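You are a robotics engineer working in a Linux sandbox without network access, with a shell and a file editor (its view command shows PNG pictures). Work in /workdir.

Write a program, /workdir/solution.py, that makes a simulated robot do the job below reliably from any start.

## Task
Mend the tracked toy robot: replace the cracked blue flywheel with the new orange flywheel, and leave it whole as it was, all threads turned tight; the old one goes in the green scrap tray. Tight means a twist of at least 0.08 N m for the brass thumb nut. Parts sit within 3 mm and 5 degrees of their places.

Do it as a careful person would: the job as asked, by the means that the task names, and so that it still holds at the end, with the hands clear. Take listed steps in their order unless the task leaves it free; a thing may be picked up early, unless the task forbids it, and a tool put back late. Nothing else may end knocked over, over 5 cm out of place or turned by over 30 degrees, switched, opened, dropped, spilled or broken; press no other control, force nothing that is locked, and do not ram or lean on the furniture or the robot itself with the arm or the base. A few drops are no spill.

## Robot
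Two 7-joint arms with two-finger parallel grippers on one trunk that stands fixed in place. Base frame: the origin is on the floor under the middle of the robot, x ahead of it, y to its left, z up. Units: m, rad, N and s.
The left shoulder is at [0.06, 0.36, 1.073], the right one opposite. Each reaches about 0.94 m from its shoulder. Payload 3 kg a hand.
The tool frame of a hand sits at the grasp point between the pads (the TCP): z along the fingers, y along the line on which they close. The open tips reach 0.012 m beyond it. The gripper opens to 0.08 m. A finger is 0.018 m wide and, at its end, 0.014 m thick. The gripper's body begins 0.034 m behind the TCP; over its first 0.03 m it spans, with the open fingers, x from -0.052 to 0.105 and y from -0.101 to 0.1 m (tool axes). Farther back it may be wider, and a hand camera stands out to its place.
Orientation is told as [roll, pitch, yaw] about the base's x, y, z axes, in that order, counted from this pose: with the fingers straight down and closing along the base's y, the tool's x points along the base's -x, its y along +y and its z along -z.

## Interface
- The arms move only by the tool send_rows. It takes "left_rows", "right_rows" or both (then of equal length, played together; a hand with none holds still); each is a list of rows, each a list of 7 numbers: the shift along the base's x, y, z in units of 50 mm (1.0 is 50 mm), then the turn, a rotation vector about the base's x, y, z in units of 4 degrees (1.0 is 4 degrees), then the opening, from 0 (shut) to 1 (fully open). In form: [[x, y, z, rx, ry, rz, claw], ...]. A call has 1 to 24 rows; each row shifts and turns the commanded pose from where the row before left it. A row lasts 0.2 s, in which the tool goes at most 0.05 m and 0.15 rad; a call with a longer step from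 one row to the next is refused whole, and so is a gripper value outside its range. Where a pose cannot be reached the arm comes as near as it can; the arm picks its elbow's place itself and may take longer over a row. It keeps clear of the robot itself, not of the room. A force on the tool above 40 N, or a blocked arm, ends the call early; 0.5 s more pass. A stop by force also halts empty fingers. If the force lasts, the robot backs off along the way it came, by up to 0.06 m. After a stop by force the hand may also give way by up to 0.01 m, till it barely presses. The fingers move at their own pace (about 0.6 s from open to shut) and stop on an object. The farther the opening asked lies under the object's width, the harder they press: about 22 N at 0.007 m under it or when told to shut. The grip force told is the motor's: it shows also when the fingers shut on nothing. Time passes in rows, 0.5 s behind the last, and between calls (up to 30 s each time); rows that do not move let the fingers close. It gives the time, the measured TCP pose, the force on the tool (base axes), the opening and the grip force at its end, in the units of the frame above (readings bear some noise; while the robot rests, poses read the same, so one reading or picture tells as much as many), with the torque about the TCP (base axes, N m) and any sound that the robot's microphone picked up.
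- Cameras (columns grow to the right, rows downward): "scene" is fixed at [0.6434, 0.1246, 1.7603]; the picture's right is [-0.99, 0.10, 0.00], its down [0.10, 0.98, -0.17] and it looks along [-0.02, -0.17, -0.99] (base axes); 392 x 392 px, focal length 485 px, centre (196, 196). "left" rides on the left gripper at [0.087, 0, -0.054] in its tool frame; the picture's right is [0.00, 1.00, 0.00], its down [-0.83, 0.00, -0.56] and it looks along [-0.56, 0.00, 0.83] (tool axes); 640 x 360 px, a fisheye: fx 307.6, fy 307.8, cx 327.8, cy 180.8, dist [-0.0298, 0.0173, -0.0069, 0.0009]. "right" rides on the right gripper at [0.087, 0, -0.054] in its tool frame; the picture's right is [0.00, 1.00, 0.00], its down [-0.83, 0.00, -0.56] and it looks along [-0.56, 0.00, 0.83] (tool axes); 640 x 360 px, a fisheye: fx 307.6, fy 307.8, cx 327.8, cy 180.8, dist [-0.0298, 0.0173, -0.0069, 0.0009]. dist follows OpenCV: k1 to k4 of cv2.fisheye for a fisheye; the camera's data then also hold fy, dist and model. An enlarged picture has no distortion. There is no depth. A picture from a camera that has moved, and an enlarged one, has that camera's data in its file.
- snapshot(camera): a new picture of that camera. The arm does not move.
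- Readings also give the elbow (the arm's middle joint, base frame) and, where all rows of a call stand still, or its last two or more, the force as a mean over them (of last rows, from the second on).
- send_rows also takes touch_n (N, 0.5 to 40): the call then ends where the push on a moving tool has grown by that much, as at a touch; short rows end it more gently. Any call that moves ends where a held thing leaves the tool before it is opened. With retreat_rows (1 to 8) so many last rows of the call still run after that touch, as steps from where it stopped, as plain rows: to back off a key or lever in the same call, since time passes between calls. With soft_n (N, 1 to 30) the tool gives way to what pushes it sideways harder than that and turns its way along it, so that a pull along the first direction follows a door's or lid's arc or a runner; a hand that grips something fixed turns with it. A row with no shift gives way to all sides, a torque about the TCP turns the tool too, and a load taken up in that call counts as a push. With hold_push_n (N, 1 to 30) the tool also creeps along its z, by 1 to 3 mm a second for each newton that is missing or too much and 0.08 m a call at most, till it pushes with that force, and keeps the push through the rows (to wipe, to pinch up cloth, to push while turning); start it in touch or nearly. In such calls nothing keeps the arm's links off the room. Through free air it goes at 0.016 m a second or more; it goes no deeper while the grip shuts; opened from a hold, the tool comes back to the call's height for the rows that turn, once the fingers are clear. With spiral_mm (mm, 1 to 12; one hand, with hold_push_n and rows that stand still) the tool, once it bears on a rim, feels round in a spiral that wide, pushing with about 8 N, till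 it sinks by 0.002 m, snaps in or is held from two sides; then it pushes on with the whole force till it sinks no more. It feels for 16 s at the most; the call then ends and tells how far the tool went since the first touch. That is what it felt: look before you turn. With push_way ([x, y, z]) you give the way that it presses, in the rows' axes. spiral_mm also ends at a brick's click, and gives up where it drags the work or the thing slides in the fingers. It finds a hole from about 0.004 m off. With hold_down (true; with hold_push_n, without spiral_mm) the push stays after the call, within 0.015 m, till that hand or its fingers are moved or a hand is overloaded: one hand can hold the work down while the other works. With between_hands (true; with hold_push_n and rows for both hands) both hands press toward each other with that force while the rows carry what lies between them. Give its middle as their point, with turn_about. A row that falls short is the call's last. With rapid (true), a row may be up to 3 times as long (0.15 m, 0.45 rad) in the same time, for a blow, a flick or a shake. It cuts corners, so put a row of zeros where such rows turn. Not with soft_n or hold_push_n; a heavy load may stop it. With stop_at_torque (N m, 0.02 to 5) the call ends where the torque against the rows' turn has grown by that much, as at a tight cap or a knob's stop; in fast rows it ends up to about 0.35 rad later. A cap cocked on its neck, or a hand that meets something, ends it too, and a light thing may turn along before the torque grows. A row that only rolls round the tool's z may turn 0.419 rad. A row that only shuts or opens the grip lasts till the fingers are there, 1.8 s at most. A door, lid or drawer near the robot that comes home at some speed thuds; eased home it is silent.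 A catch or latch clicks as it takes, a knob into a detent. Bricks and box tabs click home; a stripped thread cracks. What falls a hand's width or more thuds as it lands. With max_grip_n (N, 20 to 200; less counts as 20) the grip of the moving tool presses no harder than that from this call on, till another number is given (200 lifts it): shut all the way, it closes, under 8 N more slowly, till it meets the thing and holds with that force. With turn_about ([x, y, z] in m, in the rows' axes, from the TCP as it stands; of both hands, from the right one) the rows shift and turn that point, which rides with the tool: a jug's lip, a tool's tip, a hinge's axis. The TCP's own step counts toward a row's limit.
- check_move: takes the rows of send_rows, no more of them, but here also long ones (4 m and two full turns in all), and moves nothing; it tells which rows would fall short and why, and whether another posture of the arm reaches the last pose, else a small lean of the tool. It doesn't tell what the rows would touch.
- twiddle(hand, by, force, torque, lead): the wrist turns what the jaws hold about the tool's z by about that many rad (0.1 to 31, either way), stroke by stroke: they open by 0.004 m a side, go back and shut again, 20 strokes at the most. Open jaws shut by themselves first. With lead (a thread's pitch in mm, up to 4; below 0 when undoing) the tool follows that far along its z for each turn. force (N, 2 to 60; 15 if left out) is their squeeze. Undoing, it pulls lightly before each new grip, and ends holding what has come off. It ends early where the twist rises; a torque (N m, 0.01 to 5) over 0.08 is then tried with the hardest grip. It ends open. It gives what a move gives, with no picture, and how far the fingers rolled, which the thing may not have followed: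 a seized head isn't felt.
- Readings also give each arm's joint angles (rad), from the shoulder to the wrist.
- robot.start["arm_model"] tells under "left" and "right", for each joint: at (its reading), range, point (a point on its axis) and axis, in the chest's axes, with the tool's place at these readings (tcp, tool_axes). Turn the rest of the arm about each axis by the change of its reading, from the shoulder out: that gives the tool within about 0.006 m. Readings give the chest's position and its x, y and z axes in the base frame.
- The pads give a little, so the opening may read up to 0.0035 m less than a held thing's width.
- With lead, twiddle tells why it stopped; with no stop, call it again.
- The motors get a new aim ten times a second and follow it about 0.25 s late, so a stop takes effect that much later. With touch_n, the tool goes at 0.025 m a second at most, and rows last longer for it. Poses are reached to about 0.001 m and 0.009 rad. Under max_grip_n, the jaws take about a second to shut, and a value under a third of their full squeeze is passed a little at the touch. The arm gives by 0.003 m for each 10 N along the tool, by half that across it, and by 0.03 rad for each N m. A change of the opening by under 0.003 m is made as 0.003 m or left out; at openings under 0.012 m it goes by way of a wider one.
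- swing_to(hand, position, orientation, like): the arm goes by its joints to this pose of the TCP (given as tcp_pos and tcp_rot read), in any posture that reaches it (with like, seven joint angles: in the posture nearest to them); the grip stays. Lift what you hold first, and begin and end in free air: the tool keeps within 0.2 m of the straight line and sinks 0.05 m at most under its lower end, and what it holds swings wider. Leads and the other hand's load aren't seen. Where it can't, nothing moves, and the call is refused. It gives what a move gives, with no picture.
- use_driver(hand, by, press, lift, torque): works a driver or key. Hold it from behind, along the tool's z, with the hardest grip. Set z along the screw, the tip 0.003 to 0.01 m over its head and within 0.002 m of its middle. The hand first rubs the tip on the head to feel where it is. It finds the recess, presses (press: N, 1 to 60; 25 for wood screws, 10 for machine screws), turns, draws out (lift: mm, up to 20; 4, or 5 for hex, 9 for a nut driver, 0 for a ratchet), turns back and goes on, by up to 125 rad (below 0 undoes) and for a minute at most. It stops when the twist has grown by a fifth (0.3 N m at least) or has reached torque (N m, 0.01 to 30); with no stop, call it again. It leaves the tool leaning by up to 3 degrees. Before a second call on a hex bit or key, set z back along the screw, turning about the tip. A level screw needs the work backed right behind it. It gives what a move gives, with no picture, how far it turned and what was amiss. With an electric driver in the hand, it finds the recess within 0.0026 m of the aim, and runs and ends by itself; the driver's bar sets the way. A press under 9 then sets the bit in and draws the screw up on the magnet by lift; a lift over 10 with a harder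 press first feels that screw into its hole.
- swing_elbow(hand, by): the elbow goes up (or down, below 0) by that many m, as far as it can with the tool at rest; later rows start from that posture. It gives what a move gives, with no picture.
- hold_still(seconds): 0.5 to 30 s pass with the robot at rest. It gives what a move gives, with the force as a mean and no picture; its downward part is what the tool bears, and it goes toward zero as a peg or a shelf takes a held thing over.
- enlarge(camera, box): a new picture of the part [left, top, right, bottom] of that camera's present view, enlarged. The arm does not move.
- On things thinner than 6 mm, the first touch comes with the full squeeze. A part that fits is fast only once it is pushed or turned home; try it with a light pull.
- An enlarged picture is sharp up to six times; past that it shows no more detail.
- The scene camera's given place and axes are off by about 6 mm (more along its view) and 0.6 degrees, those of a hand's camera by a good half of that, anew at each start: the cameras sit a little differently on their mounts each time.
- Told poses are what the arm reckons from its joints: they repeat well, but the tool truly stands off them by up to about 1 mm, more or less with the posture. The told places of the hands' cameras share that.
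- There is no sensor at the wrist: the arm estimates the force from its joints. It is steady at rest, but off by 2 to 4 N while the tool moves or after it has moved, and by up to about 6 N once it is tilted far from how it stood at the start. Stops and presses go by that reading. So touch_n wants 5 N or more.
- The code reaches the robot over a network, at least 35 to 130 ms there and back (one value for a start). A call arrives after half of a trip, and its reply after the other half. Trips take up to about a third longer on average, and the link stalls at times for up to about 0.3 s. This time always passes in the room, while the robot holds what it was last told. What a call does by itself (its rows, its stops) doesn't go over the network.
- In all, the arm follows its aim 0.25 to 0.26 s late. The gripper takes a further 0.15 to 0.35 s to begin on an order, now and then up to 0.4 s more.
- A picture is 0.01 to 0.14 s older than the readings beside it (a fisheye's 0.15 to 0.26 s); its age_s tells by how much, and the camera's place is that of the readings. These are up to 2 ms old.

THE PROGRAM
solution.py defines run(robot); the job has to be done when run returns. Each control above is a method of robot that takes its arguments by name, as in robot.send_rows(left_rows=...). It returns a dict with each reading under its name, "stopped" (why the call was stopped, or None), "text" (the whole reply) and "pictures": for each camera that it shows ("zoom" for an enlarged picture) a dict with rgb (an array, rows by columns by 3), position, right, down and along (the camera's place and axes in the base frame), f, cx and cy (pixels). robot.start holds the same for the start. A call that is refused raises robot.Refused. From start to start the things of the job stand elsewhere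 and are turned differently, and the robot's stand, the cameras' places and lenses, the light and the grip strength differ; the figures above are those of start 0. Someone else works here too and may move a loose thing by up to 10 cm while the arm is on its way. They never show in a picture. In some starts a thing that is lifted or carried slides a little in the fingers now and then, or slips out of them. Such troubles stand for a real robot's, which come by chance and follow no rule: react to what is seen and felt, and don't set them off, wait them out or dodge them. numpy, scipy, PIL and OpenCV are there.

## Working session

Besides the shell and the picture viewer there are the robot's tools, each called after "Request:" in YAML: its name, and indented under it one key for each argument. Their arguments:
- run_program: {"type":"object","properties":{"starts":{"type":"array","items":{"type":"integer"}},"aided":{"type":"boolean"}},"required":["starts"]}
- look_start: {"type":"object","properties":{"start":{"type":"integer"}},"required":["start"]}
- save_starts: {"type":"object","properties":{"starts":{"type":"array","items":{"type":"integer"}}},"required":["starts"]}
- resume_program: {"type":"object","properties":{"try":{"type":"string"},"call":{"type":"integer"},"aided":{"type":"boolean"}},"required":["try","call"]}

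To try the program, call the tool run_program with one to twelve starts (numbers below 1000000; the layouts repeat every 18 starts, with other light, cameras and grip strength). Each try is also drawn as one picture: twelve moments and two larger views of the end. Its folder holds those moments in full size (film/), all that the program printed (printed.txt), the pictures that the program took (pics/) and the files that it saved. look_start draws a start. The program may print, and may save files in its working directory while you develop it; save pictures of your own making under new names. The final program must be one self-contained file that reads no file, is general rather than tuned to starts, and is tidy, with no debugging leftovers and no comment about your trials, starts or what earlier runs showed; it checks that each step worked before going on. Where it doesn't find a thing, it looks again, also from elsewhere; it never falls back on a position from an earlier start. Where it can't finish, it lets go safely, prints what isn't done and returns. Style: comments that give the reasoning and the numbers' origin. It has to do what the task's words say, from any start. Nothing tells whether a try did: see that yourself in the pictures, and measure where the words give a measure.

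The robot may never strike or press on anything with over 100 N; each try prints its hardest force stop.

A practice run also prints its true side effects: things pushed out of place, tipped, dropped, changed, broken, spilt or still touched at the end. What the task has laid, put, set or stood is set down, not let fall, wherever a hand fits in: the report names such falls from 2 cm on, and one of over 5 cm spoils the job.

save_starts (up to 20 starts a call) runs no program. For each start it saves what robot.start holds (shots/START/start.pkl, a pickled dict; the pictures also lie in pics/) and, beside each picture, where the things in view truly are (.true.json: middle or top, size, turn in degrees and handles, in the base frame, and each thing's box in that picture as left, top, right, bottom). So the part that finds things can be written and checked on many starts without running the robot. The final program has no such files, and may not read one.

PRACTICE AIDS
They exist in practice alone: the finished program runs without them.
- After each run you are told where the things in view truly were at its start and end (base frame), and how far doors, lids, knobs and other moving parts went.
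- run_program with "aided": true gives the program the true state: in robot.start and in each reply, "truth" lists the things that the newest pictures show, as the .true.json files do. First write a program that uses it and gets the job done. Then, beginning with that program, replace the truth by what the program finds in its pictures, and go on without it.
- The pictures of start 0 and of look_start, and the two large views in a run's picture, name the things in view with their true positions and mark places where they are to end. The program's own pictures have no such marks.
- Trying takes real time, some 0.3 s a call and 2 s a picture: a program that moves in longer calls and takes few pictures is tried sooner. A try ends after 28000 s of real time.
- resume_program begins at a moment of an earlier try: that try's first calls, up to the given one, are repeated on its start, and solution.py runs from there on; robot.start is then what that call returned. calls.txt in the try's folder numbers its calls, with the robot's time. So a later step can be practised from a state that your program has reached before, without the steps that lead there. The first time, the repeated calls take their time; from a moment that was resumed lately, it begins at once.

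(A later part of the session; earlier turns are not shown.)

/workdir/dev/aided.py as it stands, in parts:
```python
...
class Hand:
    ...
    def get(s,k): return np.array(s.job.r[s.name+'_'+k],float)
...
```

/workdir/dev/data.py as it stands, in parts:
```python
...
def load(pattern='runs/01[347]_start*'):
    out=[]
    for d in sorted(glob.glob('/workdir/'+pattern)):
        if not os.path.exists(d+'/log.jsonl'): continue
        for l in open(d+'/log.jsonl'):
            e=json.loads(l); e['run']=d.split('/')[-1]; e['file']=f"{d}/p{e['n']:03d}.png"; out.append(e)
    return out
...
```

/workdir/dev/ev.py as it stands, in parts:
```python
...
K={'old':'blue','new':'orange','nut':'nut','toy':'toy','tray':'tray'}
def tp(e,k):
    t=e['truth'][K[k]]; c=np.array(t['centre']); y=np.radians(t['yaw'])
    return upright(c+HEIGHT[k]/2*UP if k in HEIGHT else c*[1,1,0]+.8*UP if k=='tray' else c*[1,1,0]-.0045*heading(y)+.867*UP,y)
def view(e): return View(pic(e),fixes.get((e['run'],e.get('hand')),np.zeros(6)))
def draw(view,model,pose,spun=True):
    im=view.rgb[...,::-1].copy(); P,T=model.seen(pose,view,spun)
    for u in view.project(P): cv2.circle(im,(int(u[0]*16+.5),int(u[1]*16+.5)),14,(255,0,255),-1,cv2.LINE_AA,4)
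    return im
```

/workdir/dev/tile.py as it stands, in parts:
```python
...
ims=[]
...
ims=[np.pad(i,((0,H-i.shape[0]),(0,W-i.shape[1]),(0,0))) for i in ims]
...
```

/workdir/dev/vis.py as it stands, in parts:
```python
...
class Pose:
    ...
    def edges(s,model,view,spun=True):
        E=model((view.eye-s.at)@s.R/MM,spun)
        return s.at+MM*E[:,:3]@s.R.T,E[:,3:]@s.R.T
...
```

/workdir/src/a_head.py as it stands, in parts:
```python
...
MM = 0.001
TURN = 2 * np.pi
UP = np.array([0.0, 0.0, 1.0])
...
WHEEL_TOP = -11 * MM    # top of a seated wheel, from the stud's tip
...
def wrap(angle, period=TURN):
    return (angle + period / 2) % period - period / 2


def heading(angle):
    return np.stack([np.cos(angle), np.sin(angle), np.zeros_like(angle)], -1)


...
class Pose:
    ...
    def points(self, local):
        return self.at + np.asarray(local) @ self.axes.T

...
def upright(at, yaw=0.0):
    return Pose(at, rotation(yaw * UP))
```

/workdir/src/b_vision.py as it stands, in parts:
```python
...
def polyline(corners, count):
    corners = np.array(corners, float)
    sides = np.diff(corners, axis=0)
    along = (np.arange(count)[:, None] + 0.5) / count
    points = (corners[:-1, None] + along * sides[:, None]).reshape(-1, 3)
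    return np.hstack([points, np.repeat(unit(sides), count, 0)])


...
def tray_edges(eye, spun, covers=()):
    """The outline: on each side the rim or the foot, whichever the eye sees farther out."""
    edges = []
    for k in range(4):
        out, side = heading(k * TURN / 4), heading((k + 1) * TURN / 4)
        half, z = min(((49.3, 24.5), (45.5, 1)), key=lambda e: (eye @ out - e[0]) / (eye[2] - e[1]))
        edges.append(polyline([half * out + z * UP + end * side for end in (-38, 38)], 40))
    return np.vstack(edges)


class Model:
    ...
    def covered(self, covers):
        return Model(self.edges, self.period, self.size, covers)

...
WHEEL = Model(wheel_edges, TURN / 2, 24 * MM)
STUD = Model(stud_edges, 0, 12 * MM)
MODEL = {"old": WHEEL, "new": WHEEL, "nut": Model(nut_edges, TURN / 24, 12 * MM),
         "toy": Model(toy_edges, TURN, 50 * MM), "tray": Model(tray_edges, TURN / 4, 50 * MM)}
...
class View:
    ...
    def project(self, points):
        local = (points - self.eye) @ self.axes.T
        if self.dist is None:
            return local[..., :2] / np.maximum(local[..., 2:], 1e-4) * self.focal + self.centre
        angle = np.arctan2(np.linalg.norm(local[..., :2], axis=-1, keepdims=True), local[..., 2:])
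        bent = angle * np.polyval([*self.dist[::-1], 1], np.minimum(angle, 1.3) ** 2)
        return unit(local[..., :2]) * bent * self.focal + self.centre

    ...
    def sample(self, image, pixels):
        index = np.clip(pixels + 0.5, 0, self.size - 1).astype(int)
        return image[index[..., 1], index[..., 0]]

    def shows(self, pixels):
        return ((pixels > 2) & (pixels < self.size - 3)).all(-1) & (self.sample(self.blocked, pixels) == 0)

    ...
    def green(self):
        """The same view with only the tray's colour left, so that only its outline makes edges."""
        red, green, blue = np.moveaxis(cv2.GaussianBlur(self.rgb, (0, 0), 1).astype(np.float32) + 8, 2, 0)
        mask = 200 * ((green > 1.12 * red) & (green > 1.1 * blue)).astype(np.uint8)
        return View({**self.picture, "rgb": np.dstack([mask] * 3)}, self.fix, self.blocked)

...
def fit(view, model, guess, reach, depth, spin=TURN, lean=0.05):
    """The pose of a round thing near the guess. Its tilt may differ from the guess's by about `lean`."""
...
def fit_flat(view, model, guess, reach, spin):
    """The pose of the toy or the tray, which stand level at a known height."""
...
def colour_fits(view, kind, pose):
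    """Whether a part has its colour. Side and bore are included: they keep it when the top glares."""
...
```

```bash
cd /workdir; cat dev/ev.py dev/e1.py dev/data.py dev/t3.py dev/tile.py
```

```text
import sys,time,pickle,collections; sys.path.insert(0,'/workdir/dev')
from data import *
exec(open('/workdir/src/a_head.py').read()+open('/workdir/src/b_vision.py').read())
np.set_printoptions(precision=2,suppress=True,linewidth=200)
D=load(); fixes=pickle.load(open('/workdir/dev/fixes.pkl','rb'))
for k in (('017_start10','right'),('017_start13','right'),('017_start16','right'),('014_start3','left')): fixes.pop(k)
K={'old':'blue','new':'orange','nut':'nut','toy':'toy','tray':'tray'}
def tp(e,k):
    t=e['truth'][K[k]]; c=np.array(t['centre']); y=np.radians(t['yaw'])
    return upright(c+HEIGHT[k]/2*UP if k in HEIGHT else c*[1,1,0]+.8*UP if k=='tray' else c*[1,1,0]-.0045*heading(y)+.867*UP,y)
def view(e): return View(pic(e),fixes.get((e['run'],e.get('hand')),np.zeros(6)))
def draw(view,model,pose,spun=True):
    im=view.rgb[...,::-1].copy(); P,T=model.seen(pose,view,spun)
    for u in view.project(P): cv2.circle(im,(int(u[0]*16+.5),int(u[1]*16+.5)),14,(255,0,255),-1,cv2.LINE_AA,4)
    return im
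from ev import *
R=collections.defaultdict(list); t0=time.time()
for e in D:
    if e['tag'] in('survey','end') and 'hand' not in e:
        v=view(e)
        for k in K:
            t=tp(e,k)
            if not v.shows(v.project(t.at)): continue
            c=candidates(v,k,{'toy':.828,'tray':.825}.get(k,t.at[2]),5); d=[apart(p.at,t.at) for p in c]
            i=next((i for i,x in enumerate(d) if x<.035),-1); R[k,e['tag']].append(i)
            if k in('toy','tray') and i>=0: R[k,'yaw'].append(int(np.degrees(wrap(c[i].yaw-t.yaw,MODEL[k].period))))
for k in sorted(R): print(k,R[k])
print(time.time()-t0)
import json,glob,cv2,numpy as np,os
def load(pattern='runs/01[347]_start*'):
    out=[]
    for d in sorted(glob.glob('/workdir/'+pattern)):
        if not os.path.exists(d+'/log.jsonl'): continue
        for l in open(d+'/log.jsonl'):
            e=json.loads(l); e['run']=d.split('/')[-1]; e['file']=f"{d}/p{e['n']:03d}.png"; out.append(e)
    return out
def pic(e): return dict(e['cam'],rgb=cv2.imread(e['file'])[...,::-1].copy())
from t1 import *
import pickle,collections,vis
from scipy.optimize import least_squares
def calib(obs,use=None):
    # obs: (eye, axes, point in cam frame, normal in cam frame)
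    def res(x):
        Rf=rotation(x[3:6]); r=[x[:3]/.004,x[3:6]/.006]
        for eye,A,q,n in obs:
            r+=[(eye+(x[:3]+Rf@q)@A-x[6:])/.0005,((Rf@n)@A)[:2]/.004]
        return np.concatenate(r)
    x0=np.r_[np.zeros(6),obs[0][0]+obs[0][2]@obs[0][1]]
    x=least_squares(res,x0,x_scale=.001).x; r=res(x)[6:].reshape(-1,5)
    return x,r
if __name__=='__main__':
    groups=collections.defaultdict(list)
    for e in D:
        if e['tag'].startswith('cal_'): groups[e['run'],e['hand']].append(e)
    fixes={}; RR=[];EE=[]
    for key,S in groups.items():
        kind=S[0]['tag'][4:]; obs=[]; sh=[]
        for e in S:
            nut_on=np.linalg.norm(truth(e,'nut')-truth(e,kind))<.03
            v,p=fit(e,blue_edges if nut_on else wheel_edges,truth(e,kind)+.007*UP,np.pi)
            obs.append((v.eye,v.axes,v.axes@(p.at-v.eye),v.axes@p.R[:,2])); sh.append(p.share)
        x,r=calib(obs); fixes[key]=x[:6]; RR.append(r); err=(x[6:]-truth(S[-1],kind)-.005*UP)*1000; EE.append(err)
        print(key[0][4:],key[1],kind,np.round(x[:3]*1000,1),np.degrees(x[3:6]).round(2),'err',err.round(1),'res mm',(abs(r[:,:3]).max()*.5).round(2),'deg',(abs(r[:,3:]).max()*.23).round(2),'share',np.round(min(sh),2))
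    pickle.dump(fixes,open('fixes.pkl','wb'))
    print(np.median(EE,0),np.std(EE,0)); print((np.median(RR,0)*[.5,.5,.5,.23,.23]).round(2))
import sys,cv2,numpy as np
out=sys.argv[1]; cols=int(sys.argv[2]); W=int(sys.argv[3]); fs=sys.argv[4:]
ims=[]
for f in fs:
    im=cv2.imread(f); h,w=im.shape[:2]; s=W/w
    im=cv2.resize(im,None,fx=s,fy=s,interpolation=cv2.INTER_AREA if s<1 else cv2.INTER_CUBIC)
    cv2.putText(im,'/'.join(f.split('/')[-3::2]),(3,14),0,0.45,(0,255,255),1)
    ims.append(im)
H=max(i.shape[0] for i in ims)
ims=[np.pad(i,((0,H-i.shape[0]),(0,W-i.shape[1]),(0,0))) for i in ims]
while len(ims)%cols: ims.append(np.zeros_like(ims[0]))
cv2.imwrite(out,np.vstack([np.hstack(ims[i:i+cols]) for i in range(0,len(ims),cols)]))
```

```bash
cd /workdir; python3 dev/tile.py dev/t.png 6 330 $(for i in 0 1 2 3 4 5 6 7 8 9 10 11 12 13 14 15 16 17; do ls shots/$i/pics/*scene.png 2>/dev/null | head -1; done); ls shots/0 shots/0/pics runs runs/017_start16 | head -120
```

```text
runs:
002_start1
003_start1
004_start1
005_start1
006_start1
007_start1
008_start0
009_start1
010_start1
011_start1
012_start1
013_start0
014_start2
014_start3
014_start4
014_start5
014_start6
014_start7
015_start7
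016_start3
017_start10
017_start11
017_start12
017_start13
017_start14
017_start15
017_start16
017_start17
017_start8
017_start9
018_start15

runs/017_start16:
calls.txt
film
film.png
log.jsonl
out.txt
p001.png
p002.png
p003.png
p004.png
p005.png
p006.png
p007.png
p008.png
p009.png
p010.png
p011.png
p012.png
p013.png
p014.png
p015.png
p016.png
p017.png
p018.png
p019.png
p020.png
p021.png
p022.png
p023.png
p024.png
p025.png
p026.png
p027.png
p028.png
p029.png
p030.png
p031.png
p032.png
p033.png
p034.png
p035.png
p036.png
p037.png
p038.png
pics
printed.txt
solution.py

shots/0:
pics
start.pkl

shots/0/pics:
000_left.json
000_left.png
000_left.true.json
000_right.json
000_right.png
000_right.true.json
000_scene.json
000_scene.png
000_scene.true.json
```

View /workdir/dev/t.png

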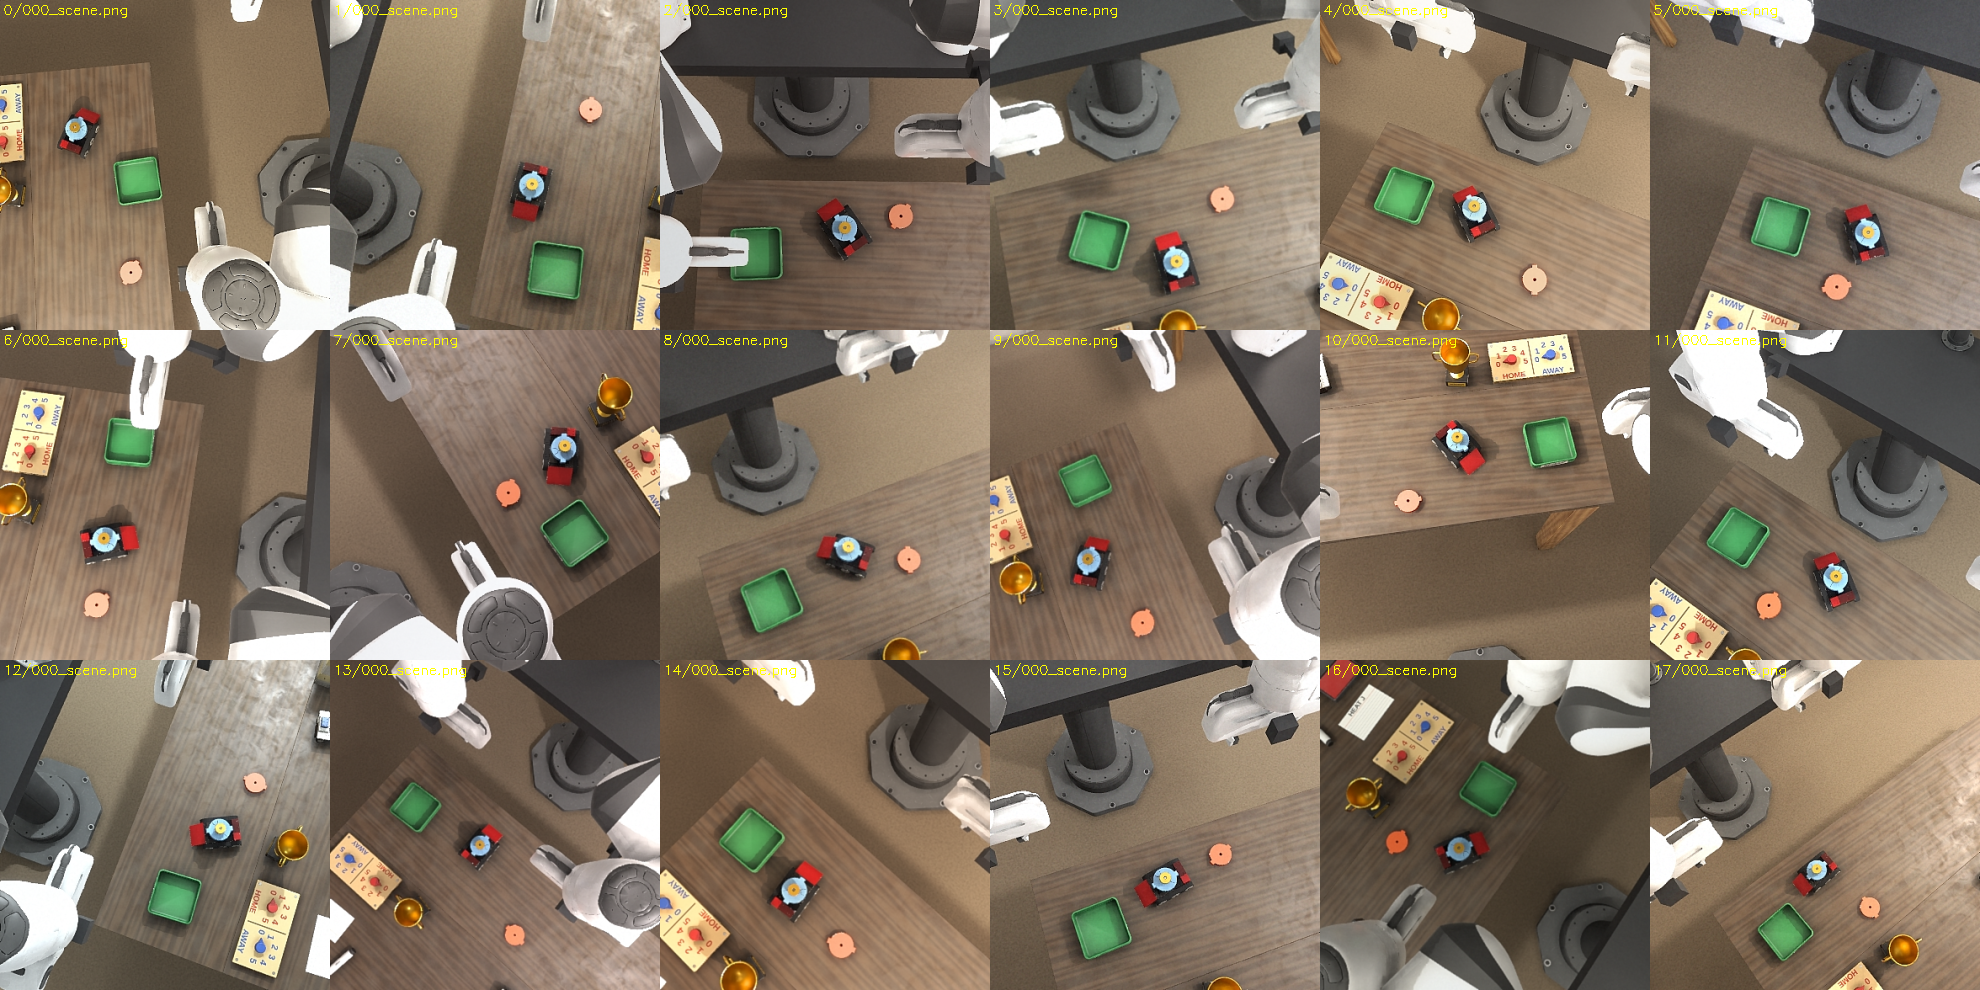

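```bash
cd /workdir; cat shots/16/pics/000_scene.true.json | python3 -c "
import json,sys
for t in json.load(sys.stdin): print(t)
" | cut -c1-260; python3 - <<'E'
import json,glob
for i in range(18):
    T={}
    for f in glob.glob(f'/workdir/shots/{i}/pics/*.true.json'):
        for t in json.load(open(f)): T[t['name']]=t
    print(i,' | '.join(f"{k.split()[-1][:5]} {v.get('centre',v.get('top'))[:2]} {v.get('yaw')}" for k,v in T.items() if any(w in k for w in('orange','toy robot','tray','trophy','score'))))
E
```

```text
time_s
thingsTraceback (most recent call last):
  File "<stdin>", line 5, in <module>
TypeError: string indices must be integers, not 'str'
```

```bash
cd /workdir/dev; cat > e2.py <<'E'
from ev import *
print(collections.Counter(e['tag'] for e in D))
R=collections.defaultdict(list); rng=np.random.default_rng(0)
for e in D:
    if (e['run'],e.get('hand')) not in fixes: continue
    tag=e['tag']
    if tag.split('_')[0] in('hover','at','lifted','carried','after','mounted') and tag.split('_')[1] in('nut','blue','orange'):
        k={'nut':'nut','blue':'old','orange':'new'}[tag.split('_')[1]]
        v=view(e); t=tp(e,k); far=tag.startswith(('hover','after','mounted'))
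        g=upright(t.at+rng.uniform(-1,1,3)*[.004,.004,.002])
        if e['truth'][K[k]]['tilt']>3: continue
        t0=time.time(); p=fit(v,MODEL[k],g,.008,.006); dt=time.time()-t0
        R[tag].append([*((p.at-t.at)*1000),np.degrees(wrap(p.yaw-t.yaw,MODEL[k].period)),np.degrees(p.tilt),p.share,colour_fits(v,k,p),dt])
        if np.linalg.norm(p.at-t.at)>.002 or p.share<.45: print(e['run'],e['n'],tag,np.round(R[tag][-1],2))
for k in sorted(R):
    a=np.array(R[k],float); print(k,len(a),'med',np.median(a,0),'sd',a.std(0)[:5],'minshare',a[:,5].min().round(2),'col',a[:,6].mean())
E
python3 e2.py
```

```text
Counter({'cal_blue': 224, 'stroke': 109, 'survey': 51, 'carried_nut': 39, 'wide_nut': 34, 'hover_nut': 34, 'at_nut': 33, 'lifted_nut': 33, 'wide_screw': 31, 'hover_screw': 31, 'done_screw': 31, 'stud_nut': 22, 'wide_lay_nut': 17, 'after_nut': 17, 'wide_blue': 17, 'hover_blue': 17, 'at_blue': 17, 'lifted_blue': 17, 'wide_lay_blue': 17, 'carried_blue': 17, 'after_blue': 17, 'wide_orange': 17, 'hover_orange': 17, 'end': 17, 'at_orange': 16, 'lifted_orange': 16, 'carried_orange': 16, 'stud_orange': 15, 'wide_stud_orange': 15, 'mounted_orange': 15, 'wide_stud_nut': 15, 'mounted_nut': 14, 'cal_orange': 7, 'missed_nut': 3, 'wide_lay_orange': 1, 'after_orange': 1})
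014_start4 37 after_blue [-1.06 -0.36 -1.78  0.16  0.2   0.82  1.    0.1 ]
017_start10 30 after_nut [-0.73  0.93 -1.81  7.29  0.22  0.87  1.    0.1 ]
017_start10 45 mounted_orange [-0.69  1.51 -2.54 -0.81  0.33  0.75  1.    0.09]
017_start14 23 after_nut [-0.45  0.5  -2.84 -6.91  0.08  0.89  1.    0.1 ]
017_start14 40 at_orange [ 0.52  0.78 -1.88 -0.59  0.19  0.85  1.    0.1 ]
017_start14 41 lifted_orange [ 0.4   1.02 -2.19 -1.2   0.21  0.81  1.    0.12]
017_start14 43 carried_orange [ 0.87  0.2  -2.55  1.46  0.21  0.84  1.    0.13]
017_start14 45 mounted_orange [ 0.06  1.44 -2.42  1.13  0.09  0.84  1.    0.09]
017_start14 48 at_nut [-0.46  1.03 -2.11 -6.9   0.17  0.89  1.    0.11]
017_start14 53 mounted_nut [ 0.8   0.94 -1.74 -7.    0.22  0.87  1.    0.11]
017_start15 27 after_nut [-1.19 -0.87 -2.91  6.98  0.54  0.85  1.    0.1 ]
017_start15 49 mounted_orange [-0.21 -0.04 -2.19 -0.66  0.3   0.73  1.    0.09]
017_start15 57 mounted_nut [-1.38  0.19 -1.87 -7.39  0.26  0.9   1.    0.11]
017_start16 18 hover_nut [ 0.76 -1.59  1.21 -7.07  0.42  0.91  1.    0.11]
017_start17 37 after_blue [ 0.09  1.96 -0.64 -0.12  0.27  0.86  1.    0.09]
017_start8 39 hover_orange [-0.78 -1.87  0.95 -0.72  0.17  0.89  1.    0.1 ]
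after_blue 14 med [-0.24  0.08 -0.11  0.04  0.22  0.83  1.    0.1 ] sd [0.52 0.79 0.8  0.36 0.08] minshare 0.79 col 1.0
after_nut 16 med [-0.13  0.34 -0.48 -0.04  0.3   0.88  1.    0.1 ] sd [0.49 0.62 1.1  7.11 0.18] minshare 0.79 col 1.0
after_orange 1 med [ 0.85  1.16 -0.23  0.73  0.25  0.87  1.    0.1 ] sd [0. 0. 0. 0. 0.] minshare 0.87 col 1.0
at_blue 14 med [-0.12  0.07  0.52 -0.11  0.16  0.79  1.    0.1 ] sd [0.38 0.52 0.63 0.63 0.07] minshare 0.74 col 1.0
at_nut 31 med [-0.05  0.34  0.33 -6.98  0.2   0.9   1.    0.12] sd [0.42 0.59 0.83 7.07 0.07] minshare 0.87 col 1.0
at_orange 15 med [-0.2   0.08 -0.17 -0.81  0.15  0.84  1.    0.1 ] sd [0.48 0.53 0.72 0.92 0.06] minshare 0.8 col 1.0
carried_blue 14 med [-0.18  0.31  0.01 -0.18  0.24  0.79  1.    0.1 ] sd [0.45 0.5  0.58 0.68 0.18] minshare 0.71 col 1.0
carried_nut 37 med [ 0.    0.23  0.3  -6.77  0.37  0.89  1.    0.11] sd [0.32 0.49 0.73 7.04 0.48] minshare 0.81 col 1.0
carried_orange 15 med [-0.01  0.04 -0.22  0.48  0.27  0.8   1.    0.1 ] sd [0.61 0.5  0.92 1.   0.11] minshare 0.72 col 1.0
hover_blue 14 med [-0.21 -0.1  -0.01 -0.16  0.17  0.84  1.    0.09] sd [0.44 0.67 0.56 0.37 0.1 ] minshare 0.79 col 1.0
hover_nut 32 med [-0.13  0.3   0.35 -6.91  0.19  0.91  1.    0.11] sd [0.45 0.57 0.59 7.02 0.09] minshare 0.72 col 1.0
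hover_orange 16 med [ 0.01  0.24 -0.08 -0.26  0.17  0.87  1.    0.1 ] sd [0.45 0.67 0.81 0.6  0.06] minshare 0.84 col 1.0
lifted_blue 14 med [-0.14  0.38 -0.13  0.03  0.25  0.79  1.    0.1 ] sd [0.45 0.4  0.75 0.74 0.16] minshare 0.74 col 1.0
lifted_nut 31 med [-0.08  0.39 -0.12  6.93  0.27  0.9   1.    0.11] sd [0.39 0.52 0.69 7.13 0.25] minshare 0.85 col 1.0
lifted_orange 15 med [-0.03  0.17 -0.12 -0.52  0.18  0.84  1.    0.1 ] sd [0.46 0.55 0.78 0.93 0.09] minshare 0.74 col 1.0
mounted_nut 13 med [-0.15  0.35 -0.09 -7.08  0.29  0.87  1.    0.11] sd [0.47 0.39 0.73 6.73 0.15] minshare 0.83 col 1.0
mounted_orange 14 med [-0.26  0.02 -0.04  0.52  0.14  0.77  1.    0.09] sd [0.51 0.81 1.08 0.86 0.09] minshare 0.73 col 1.0
```

```bash
cd /workdir; python3 - <<'E'
import json,glob
for i in range(18):
    T={}
    for f in glob.glob(f'/workdir/shots/{i}/pics/*.true.json'):
        for t in json.load(open(f))['things']: T[t['name']]=t
    if i==16:
        for t in T.values(): print({k:v for k,v in t.items() if k not in('box','box_px')})
    print(i,' | '.join(f"{k.split()[-1][:5]} {[round(x,3) for x in v.get('centre',v.get('top'))[:2]]} {v.get('yaw')}" for k,v in sorted(T.items()) if any(w in k for w in('orange','toy robot','tray','trophy','score'))))
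E
```

```text
0 tray [0.693, -0.004] 94.0 | flywh [0.726, 0.2] 54.0 | robot [0.819, -0.135] -117.0
1 tray [0.69, -0.13] -87.0 | flywh [0.708, 0.218] -86.0 | robot [0.612, 0.015] -93.0
2 dial [0.803, -0.119] None | tray [0.59, -0.08] -87.0 | flywh [0.513, 0.21] 144.0 | dial [0.803, -0.027] None | robot [0.537, 0.091] -145.0 | cup [0.785, 0.1] -100.0
3 dial [0.853, -0.269] None | tray [0.639, -0.153] 60.0 | flywh [0.62, 0.113] 143.0 | dial [0.853, -0.177] None | robot [0.718, -0.019] -178.0 | cup [0.835, -0.05] -100.0 | robot [0.881, 0.282] 10.0 | wheel [0.888, 0.283] None | wheel [0.844, 0.275] None
4 tray [0.74, -0.13] -87.0 | flywh [0.799, 0.185] -160.0 | robot [0.717, 0.019] -132.0
5 tray [0.69, -0.13] -87.0 | flywh [0.766, 0.016] -61.0 | robot [0.646, 0.035] -145.0 | cup [0.885, 0.05] -100.0
6 dial [0.803, -0.118] None | tray [0.59, -0.08] -87.0 | flywh [0.599, 0.27] -131.0 | dial [0.803, -0.027] None | robot [0.595, 0.141] -159.0 | cup [0.785, 0.1] -100.0
7 tray [0.69, -0.13] -87.0 | flywh [0.624, 0.008] -139.0 | robot [0.755, 0.016] -126.0
8 tray [0.74, -0.13] -87.0 | flywh [0.769, 0.168] 160.0 | robot [0.707, 0.046] -132.0
9 tray [0.69, -0.08] -87.0 | flywh [0.692, 0.271] -138.0 | robot [0.743, 0.108] -125.0
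10 dial [0.903, -0.269] None | tray [0.69, -0.23] -87.0 | flywh [0.603, 0.091] -87.0 | robot [0.704, -0.034] -147.0
11 dial [0.853, -0.169] None | tray [0.64, -0.13] -87.0 | flywh [0.719, 0.006] -176.0 | dial [0.853, -0.077] None | robot [0.602, 0.088] -126.0 | cup [0.835, 0.05] -100.0 | robot [0.881, 0.382] 10.0 | wheel [0.844, 0.375] None
12 tray [0.64, -0.18] -87.0 | flywh [0.732, 0.138] -6.0 | robot [0.68, -0.011] -155.0 | cup [0.835, 0.0] -100.0 | robot [0.881, 0.332] 10.0 | wheel [0.844, 0.325] None
13 tray [0.69, -0.23] -87.0 | flywh [0.772, 0.182] -95.0 | robot [0.653, -0.03] -180.0 | cup [0.885, -0.05] -100.0 | robot [0.931, 0.282] 10.0 | wheel [0.938, 0.283] None | wheel [0.894, 0.275] None
14 tray [0.74, -0.08] -87.0 | flywh [0.771, 0.199] 112.0 | robot [0.751, 0.059] -173.0
15 dial [1.003, -0.169] None | tray [0.79, -0.13] -87.0 | flywh [0.722, 0.163] 115.0 | robot [0.745, 0.02] -80.0
{'name': 'tracked toy robot', 'centre': [0.554, 0.069, 0.833], 'size': [0.115, 0.069, 0.067], 'yaw': -120.0, 'tilt': 0, 'foot_top_z': [0.8, 0.867]}
{'name': 'orange flywheel', 'centre': [0.687, 0.139, 0.805], 'size': [0.058, 0.048, 0.01], 'yaw': -83.0, 'tilt': 0, 'foot_top_z': [0.8, 0.81]}
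{'name': 'brass thumb nut', 'centre': [0.557, 0.073, 0.863], 'size': [0.024, 0.024, 0.014], 'yaw': -120.0, 'tilt': 0, 'foot_top_z': [0.856, 0.87]}
{'name': 'cracked blue flywheel', 'centre': [0.557, 0.073, 0.851], 'size': [0.058, 0.048, 0.01], 'yaw': -120.0, 'tilt': 0, 'foot_top_z': [0.846, 0.856]}
{'name': 'green scrap tray', 'centre': [0.59, -0.08, 0.813], 'size': [0.1, 0.1, 0.026], 'yaw': -87.0, 'tilt': 0, 'foot_top_z': [0.8, 0.826]}
{'name': 'blue score dial', 'centre': [0.803, -0.119, 0.817], 'handles': [[0.803, -0.121, 0.818]], 'moves': 'turns', 'axis': [0.0, 0.0, -1.0], 'pivot': [0.803, -0.121, 0.812], 'now': 0.0, 'shut_open': [0.0, 200.0]}
{'name': 'red score dial', 'centre': [0.803, -0.027, 0.817], 'handles': [[0.803, -0.03, 0.818]], 'moves': 'turns', 'axis': [0.0, 0.0, -1.0], 'pivot': [0.803, -0.03, 0.812], 'now': 0.0, 'shut_open': [0.0, 200.0]}
{'name': 'blue armour brick', 'centre': [0.791, 0.425, 0.842], 'size': [0.016, 0.024, 0.011], 'yaw': 10.0, 'tilt': 0, 'foot_top_z': [0.836, 0.847]}
{'name': 'trophy cup', 'centre': [0.785, 0.1, 0.853], 'size': [0.103, 0.062, 0.105], 'yaw': -100.0, 'tilt': 0, 'foot_top_z': [0.8, 0.905]}
{'name': 'white flipper toy robot rear wheels', 'centre': [0.794, 0.425, 0.811], 'moves': 'turns', 'axis': [-0.17, 0.98, 0.0], 'pivot': [0.794, 0.425, 0.811], 'now': -0.0, 'shut_open': [0.0, 360.0]}
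{'name': 'white flipper toy robot', 'centre': [0.831, 0.432, 0.819], 'size': [0.102, 0.072, 0.034], 'yaw': 10.0, 'tilt': 0, 'foot_top_z': [0.802, 0.836]}
16 dial [0.803, -0.119] None | tray [0.59, -0.08] -87.0 | flywh [0.687, 0.139] -83.0 | dial [0.803, -0.027] None | robot [0.554, 0.069] -120.0 | cup [0.785, 0.1] -100.0 | robot [0.831, 0.432] 10.0 | wheel [0.794, 0.425] None
17 tray [0.79, -0.13] -87.0 | flywh [0.873, 0.07] -4.0 | robot [0.724, 0.013] -88.0
```

```bash
cd /workdir/dev; cat > e3.py <<'E'
from ev import *
R=collections.defaultdict(list); rng=np.random.default_rng(0); ims=[]
TOYCOV=[(0,25,-21,-11),(24,6,-21,-11),(-24,6,-21,-11),(0,12.5,-11,9)]
for e in D:
    if (e['run'],e.get('hand')) not in fixes: continue
    tag=e['tag']
    if tag in('wide_screw','done_screw','mounted_orange','mounted_nut','wide_stud_nut','wide_stud_orange','wide_blue'):
        k='toy'; v=view(e); t=tp(e,k)
        g=upright(t.at+rng.uniform(-1,1,3)*[.002,.002,.0005],t.yaw+rng.uniform(-.4,.4))
        t0=time.time(); p=fit_flat(v,MODEL[k].covered(TOYCOV),g,.003,.5); dt=time.time()-t0
    elif tag in('after_blue','wide_lay_blue'):
        k='tray'; v=view(e).green(); t=tp(e,k)
        g=upright(t.at+rng.uniform(-1,1,3)*[.01,.01,.0005],t.yaw+rng.uniform(-.2,.2))
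        t0=time.time(); p=fit_flat(v,MODEL[k],g,.015,.25); dt=time.time()-t0
    else: continue
    R[tag].append([*((p.at-t.at)*1000),np.degrees(wrap(p.yaw-t.yaw,MODEL[k].period)),np.degrees(p.tilt),p.share,dt])
    if len(R[tag])==3: ims.append(draw(view(e),MODEL[k].covered(TOYCOV),p))
    if np.linalg.norm(p.at-t.at)>.003 or p.share<.3 or abs(R[tag][-1][3])>2: print(e['run'],e['n'],tag,np.round(R[tag][-1],2))
for k in sorted(R):
    a=np.array(R[k],float); print(k,len(a),'med',np.median(a,0),'sd',a.std(0)[:5],'minshare',a[:,5].min().round(2))
for i,im in enumerate(ims): cv2.imwrite(f'/tmp/q{i}.png',im)
E
python3 e3.py; python3 tile.py t.png 3 600 /tmp/q[0-8].png
```

```text
013_start0 30 after_blue [ 2.76 -2.29 -0.2   0.01  0.    0.44  0.15]
014_start2 35 wide_lay_blue [-1.88 -5.86 -0.33  0.04  0.    0.25  0.13]
014_start2 37 after_blue [-1.45  2.96  0.29 -0.02  0.01  0.48  0.12]
014_start4 37 after_blue [-2.02 -3.14  0.7  -0.03  0.    0.67  0.13]
014_start6 54 wide_screw [ 2.62 -2.47  0.38  0.79  0.01  0.96  0.07]
014_start7 35 wide_lay_blue [-2.23 -2.33 -0.16  0.07  0.    0.46  0.13]
014_start7 37 after_blue [ 2.3   2.02 -0.02  0.38  0.01  0.49  0.11]
014_start7 47 mounted_orange [ 0.95 -1.06  0.47 -2.09  0.    0.72  0.07]
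017_start10 45 mounted_orange [ 0.87  2.96 -0.29  0.13  0.    0.7   0.1 ]
017_start12 35 wide_lay_blue [-2.33 -2.88 -0.36  0.45  0.    0.46  0.15]
017_start12 37 after_blue [ 1.8   2.62 -0.16  0.43  0.    0.5   0.12]
017_start15 39 wide_lay_blue [-2.22 -2.14 -0.42  0.53  0.    0.47  0.13]
017_start15 49 mounted_orange [-2.45  1.17 -0.52 -3.18  0.    0.56  0.1 ]
017_start17 35 wide_lay_blue [-7.38  1.26  0.1   0.39  0.    0.22  0.13]
after_blue 14 med [ 0.42 -0.44 -0.07  0.06  0.01  0.48  0.12] sd [1.63 1.96 0.38 0.18 0.  ] minshare 0.44
done_screw 27 med [-0.06  0.11 -0.14 -0.05  0.01  0.93  0.07] sd [0.78 0.77 0.34 0.56 0.  ] minshare 0.55
mounted_nut 13 med [ 0.29  0.36 -0.31 -0.15  0.01  0.95  0.07] sd [0.46 0.66 0.24 0.26 0.  ] minshare 0.74
mounted_orange 14 med [-0.03  0.56  0.03 -0.18  0.01  0.85  0.1 ] sd [1.07 1.17 0.27 0.95 0.  ] minshare 0.46
wide_blue 14 med [ 0.23  0.5   0.22 -0.22  0.01  0.84  0.07] sd [0.85 0.77 0.33 0.39 0.  ] minshare 0.73
wide_lay_blue 14 med [-1.56 -1.63  0.05  0.12  0.    0.46  0.13] sd [2.4  1.93 0.34 0.22 0.  ] minshare 0.22
wide_screw 27 med [ 0.29  0.14  0.06 -0.    0.    0.9   0.07] sd [0.82 0.85 0.41 0.47 0.  ] minshare 0.72
wide_stud_nut 14 med [-0.03  0.23 -0.13 -0.16  0.    0.85  0.07] sd [0.52 0.94 0.4  0.35 0.  ] minshare 0.75
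wide_stud_orange 14 med [-0.1   0.76  0.01 -0.24  0.    0.76  0.06] sd [0.52 1.04 0.32 0.56 0.  ] minshare 0.65
```

View /workdir/dev/t.png

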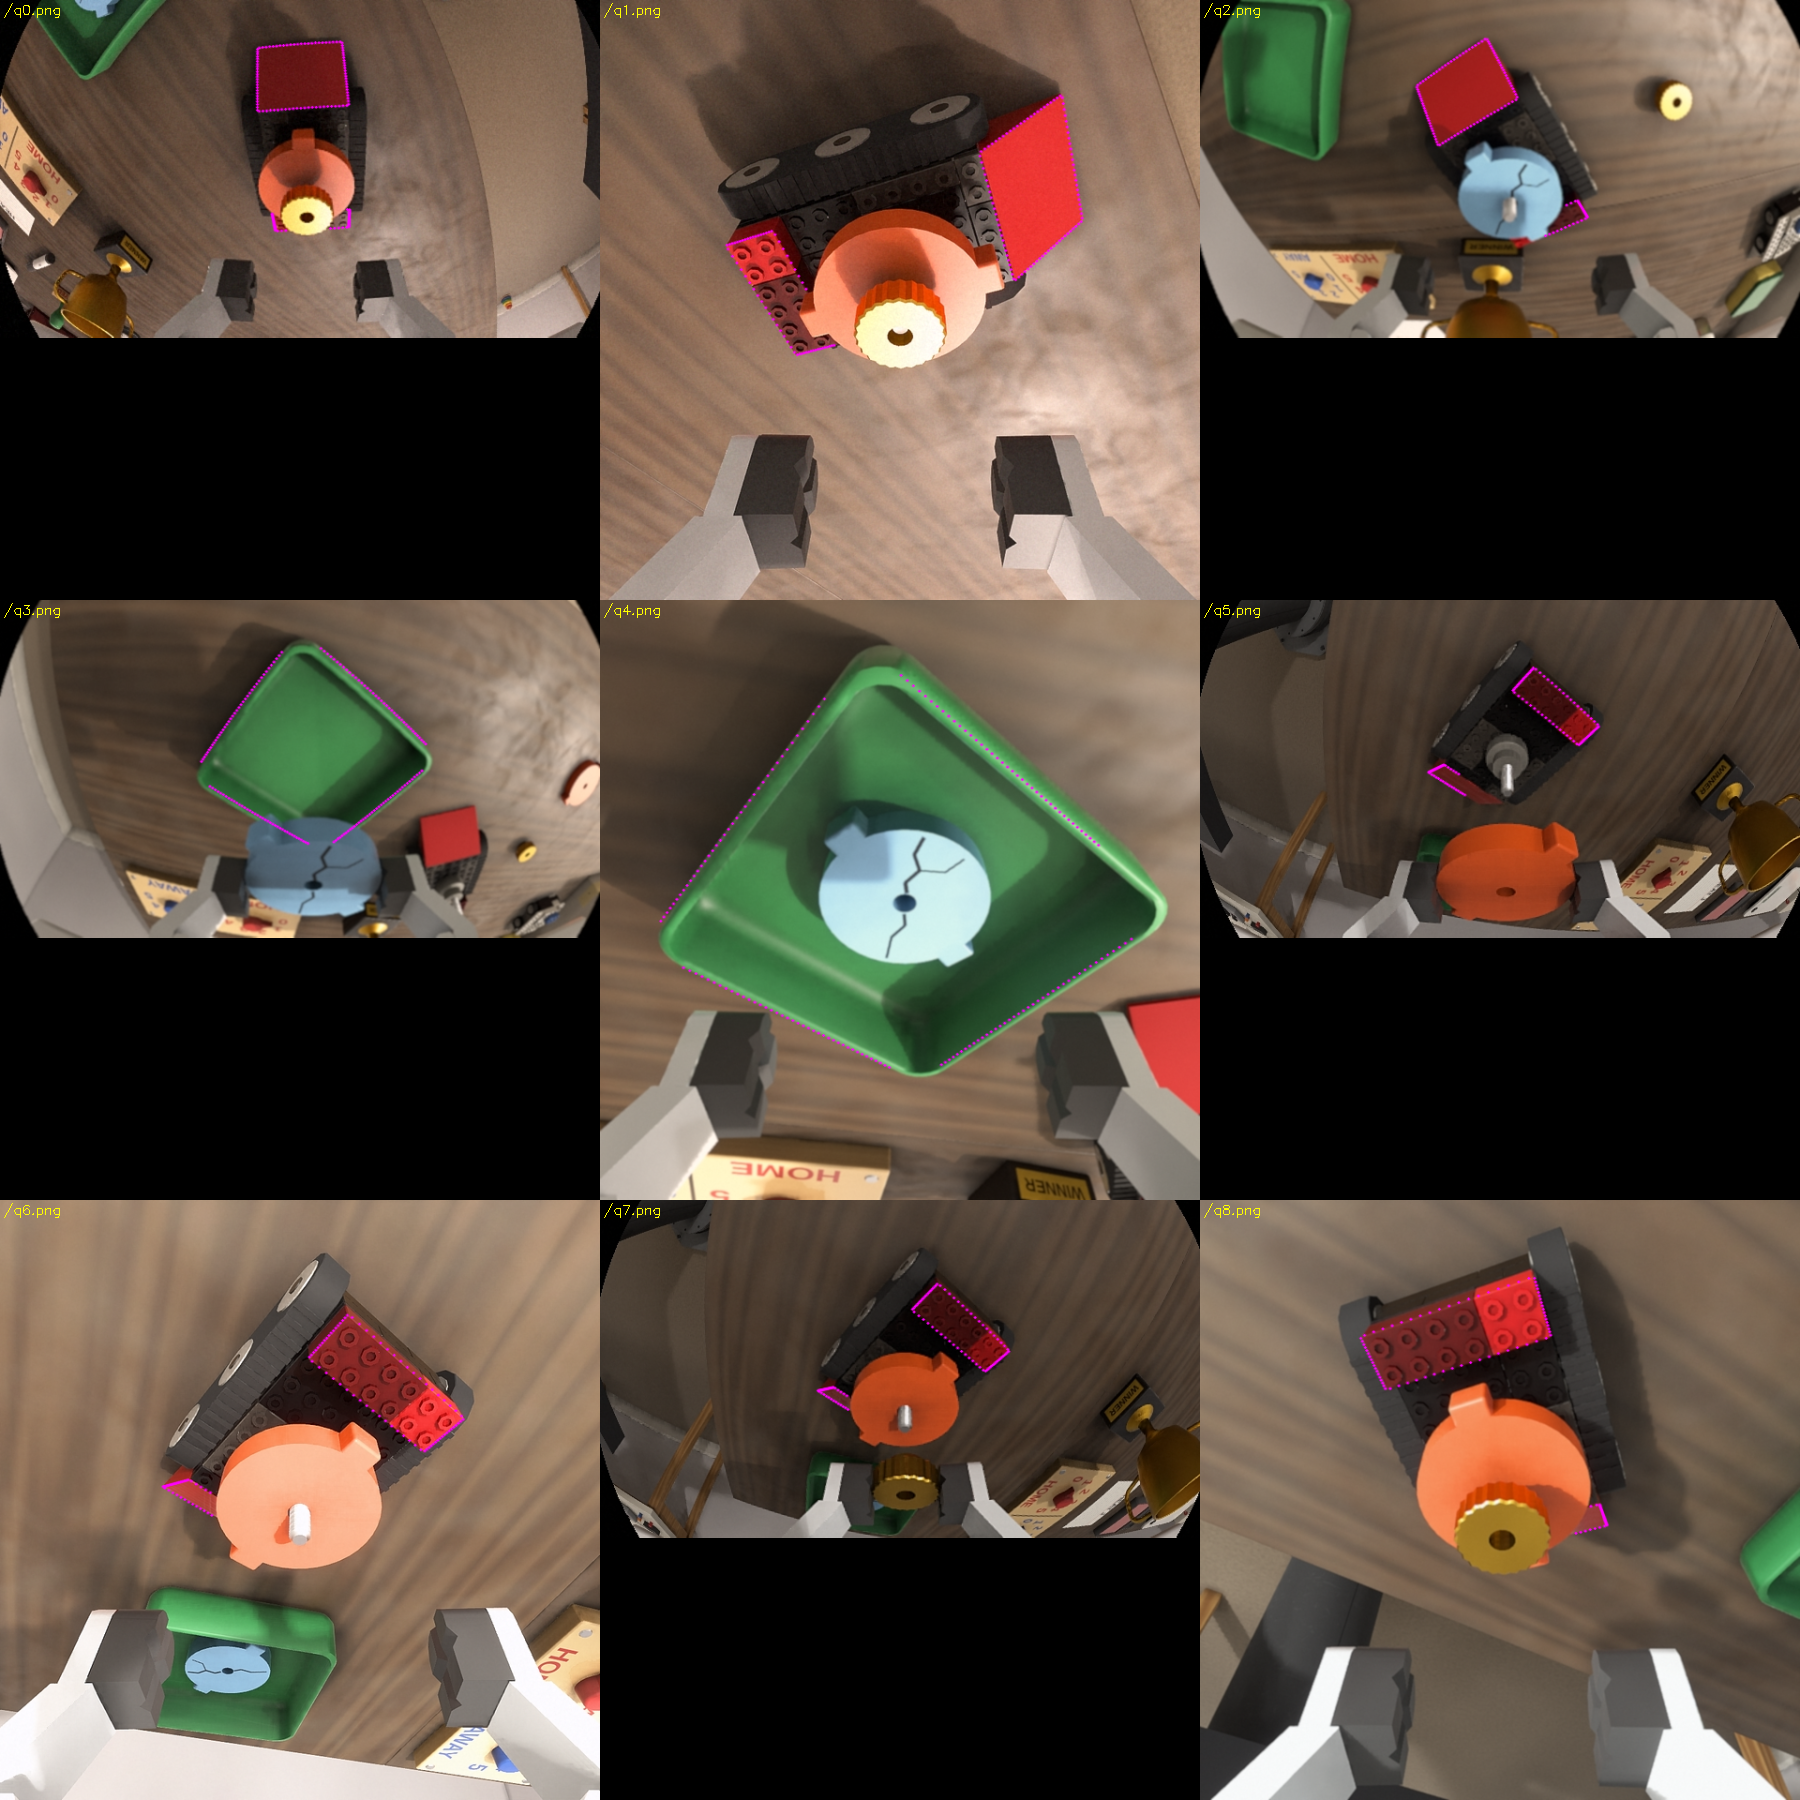

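```bash
cd /workdir/dev; cat > e4.py <<'E'
from ev import *
V=[(view(e).green(),tp(e,'tray')) for e in D if (e['run'],e.get('hand')) in fixes and e['tag'] in('after_blue','wide_lay_blue')]
rows=[]
for v,t in V:
    eye=(v.eye-t.at)@t.axes/MM; g=v.rgb[...,0].astype(np.float32)
    for k in range(4):
        out,side=heading(k*TURN/4),heading((k+1)*TURN/4)
        hs=np.arange(40,62,.1); res=[]
        for s in np.linspace(-30,30,9):
            px=v.project(t.points(MM*(hs[:,None]*out+s*side+13*UP)))
            if not v.shows(px).all(): continue
            m=v.sample(g,px)>100
            if m[0] and not m[-1]: res.append(hs[np.nonzero(m)[0][-1]])
        if len(res)>4: rows.append(((eye@out-np.median(res))/(eye[2]-13),np.median(res)))
rows=np.array(sorted(rows)); print(rows[::2].T.round(2))
for sel in(rows[:,0]<-.1,rows[:,0]>.1): print(np.polyfit(*rows[sel].T,1))
E
python3 e4.py
```

```text
[[-1.17 -1.15 -0.9  -0.89 -0.89 -0.88 -0.88 -0.88 -0.87 -0.86 -0.85 -0.84 -0.09  0.03  0.04  0.05  0.05  0.05  0.06  0.06  0.06  0.07  0.07  0.08  0.08  0.08  0.09  0.09  0.09  0.09  0.1   0.1
   0.1   0.11  0.11  0.11  0.12  0.13  0.14  0.14]
 [61.6  61.8  60.4  61.7  61.05 60.75 60.25 61.15 60.8  59.5  61.4  60.3  51.2  50.4  49.3  50.6  50.2  50.8  50.2  50.9  50.7  50.4  48.7  50.2  49.7  49.8  50.3  50.1  50.   49.4  51.   50.4
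  50.6  49.1  50.1  50.   49.   51.3  48.7  50.9 ]]
[-4.39 56.79]
[-11.9   51.66]
```

```bash
cd /workdir; python3 - <<'E'
p='src/b_vision.py'; s=open(p).read()
s=s.replace("""        half, z = min(((49.3, 24.5), (45.5, 1)), key=lambda e: (eye @ out - e[0]) / (eye[2] - e[1]))
        edges.append(polyline([half * out + z * UP + end * side for end in (-38, 38)], 40))
""","""        z = 25 if eye @ out < 49.8 else 4
        edges.append(polyline([49.8 * out + z * UP + end * side for end in (-38, 38)], 40))
""")
open(p,'w').write(s)
E
cd dev; python3 e3.py | grep -E "blue"
cat > e5.py <<'E'
from ev import *
# stud fit + in-hand; negatives
R=collections.defaultdict(list); rng=np.random.default_rng(0); ims=[]
for e in D:
    if (e['run'],e.get('hand')) not in fixes: continue
    tag=e['tag']
    if tag in('stud_orange','stud_nut'):
        v=view(e); t=tp(e,'toy'); g=upright(t.at+rng.uniform(-1,1,3)*[.003,.003,.001])
        m=STUD if tag=='stud_orange' else STUD.covered([(0,24,-21,-11)])
        p=fit(v,m,g,.005,.003,lean=.01)
        row=[*((p.at-t.at)*1000),p.share]
        if tag=='stud_nut':
            w=fit(v,WHEEL.covered([(0,3,0,11)]),upright(g.at+WHEEL_TOP*UP),.005,.003); row+=[*((w.at-WHEEL_TOP*UP-p.at)*1000),w.share]
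        R[tag].append(row); print(e['run'],e['n'],tag,np.round(row,2))
        if len(R[tag]) in(1,3,5): ims.append(draw(v,m,p))
for k in sorted(R):
    a=np.array(R[k],float); print(k,len(a),'med',np.median(a,0),'sd',a.std(0))
for i,im in enumerate(ims): cv2.imwrite(f'/tmp/q{i}.png',im)
E
python3 e5.py; python3 tile.py t.png 3 600 /tmp/q[0-5].png
```

```text
014_start4 37 after_blue [-2.99 -0.41  0.47  0.02  0.    0.5   0.11]
after_blue 14 med [0.38 0.22 0.16 0.03 0.01 0.92 0.12] sd [1.2  0.72 0.68 0.16 0.01] minshare 0.5
wide_blue 14 med [ 0.23  0.5   0.22 -0.22  0.01  0.84  0.07] sd [0.85 0.77 0.33 0.39 0.  ] minshare 0.73
wide_lay_blue 14 med [-0.05  0.33  0.4   0.04  0.    0.72  0.13] sd [0.69 0.98 0.62 0.18 0.  ] minshare 0.41
013_start0 49 stud_orange [-0.5   1.03  1.38  0.89]
013_start0 57 stud_nut [-0.28  0.83  1.06  0.99  0.56  0.24  0.09  0.88]
013_start0 60 stud_nut [-0.49  1.24  0.41  0.99  0.41  0.24  0.18  0.9 ]
013_start0 62 stud_nut [-0.35  0.52  0.54  0.98  0.73  0.29 -0.11  0.87]
013_start0 64 stud_nut [-0.12  0.51  0.34  0.99  0.46  0.26  0.14  0.89]
013_start0 66 stud_nut [0.13 0.53 0.56 0.99 0.44 0.24 0.18 0.91]
013_start0 68 stud_nut [0.05 0.6  0.39 0.99 0.44 0.25 0.17 0.91]
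014_start2 42 stud_orange [ 0.15  0.26 -0.08  0.93]
014_start2 50 stud_nut [ 0.28  0.5  -0.21  0.99 -0.03 -0.53  0.14  0.88]
014_start4 42 stud_orange [-0.41 -1.58  0.19  0.86]
014_start4 50 stud_nut [ 1.56 -0.46  0.15  0.98 -0.43  0.45  0.54  0.87]
014_start5 42 stud_orange [-0.24 -0.28  0.11  0.82]
014_start5 50 stud_nut [ 0.55  0.65  0.4   0.95 -0.02 -0.82 -0.18  0.89]
014_start6 42 stud_orange [-0.51 -0.69 -0.17  0.94]
014_start6 50 stud_nut [ 0.93 -0.43 -0.53  0.95  0.19  0.19  0.19  0.93]
014_start7 44 stud_orange [-0.05 -2.07  2.58  0.91]
014_start7 52 stud_nut [ 0.57 -0.55 -0.07  0.99  0.34 -0.61  0.16  0.88]
017_start10 42 stud_orange [ 2.81 -0.66  0.02  0.85]
017_start10 50 stud_nut [ 2.08 -0.32 -2.31  0.95 -0.51  2.03  1.57  0.89]
017_start11 42 stud_orange [-0.45 -0.45 -0.31  0.71]
017_start11 50 stud_nut [-0.02  0.41 -0.21  0.98  0.14 -0.66  0.12  0.89]
017_start12 42 stud_orange [ 0.37 -0.52  0.77  0.87]
017_start12 50 stud_nut [ 0.34 -1.54 -0.76  0.98 -1.24  0.63  0.86  0.84]
017_start13 42 stud_orange [2.04 1.7  0.14 0.89]
017_start13 50 stud_nut [1.32 0.82 0.34 0.96 0.4  0.14 0.21 0.84]
017_start13 54 stud_nut [-0.67  1.49  0.08  0.97  0.4   0.14  0.11  0.84]
017_start14 42 stud_orange [-0.23  1.08 -2.53  0.85]
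017_start14 50 stud_nut [ 1.46  2.22 -2.56  0.98  0.37  0.4   0.38  0.89]
017_start15 46 stud_orange [ 0.13 -0.43 -1.72  0.89]
017_start15 54 stud_nut [ 0.37  0.27 -2.32  0.99 -0.13  0.24  0.3   0.86]
017_start8 42 stud_orange [ 0.01 -0.25 -0.04  0.82]
017_start8 50 stud_nut [ 1.11 -1.47 -0.77  0.98 -0.52  0.99  0.68  0.85]
017_start8 54 stud_nut [-0.02 -1.6  -0.7   0.98 -0.52  1.04  0.67  0.84]
017_start9 35 stud_orange [-0.06  0.9  -0.14  0.88]
017_start9 43 stud_nut [-0.35  0.92  0.31  0.99  0.32 -0.64  0.01  0.91]
stud_nut 21 med [0.28 0.51 0.08 0.98 0.32 0.24 0.18 0.88] sd [0.73 0.97 0.98 0.01 0.47 0.64 0.38 0.03]
stud_orange 14 med [-0.05 -0.36 -0.01  0.87] sd [0.95 1.01 1.16 0.05]
```

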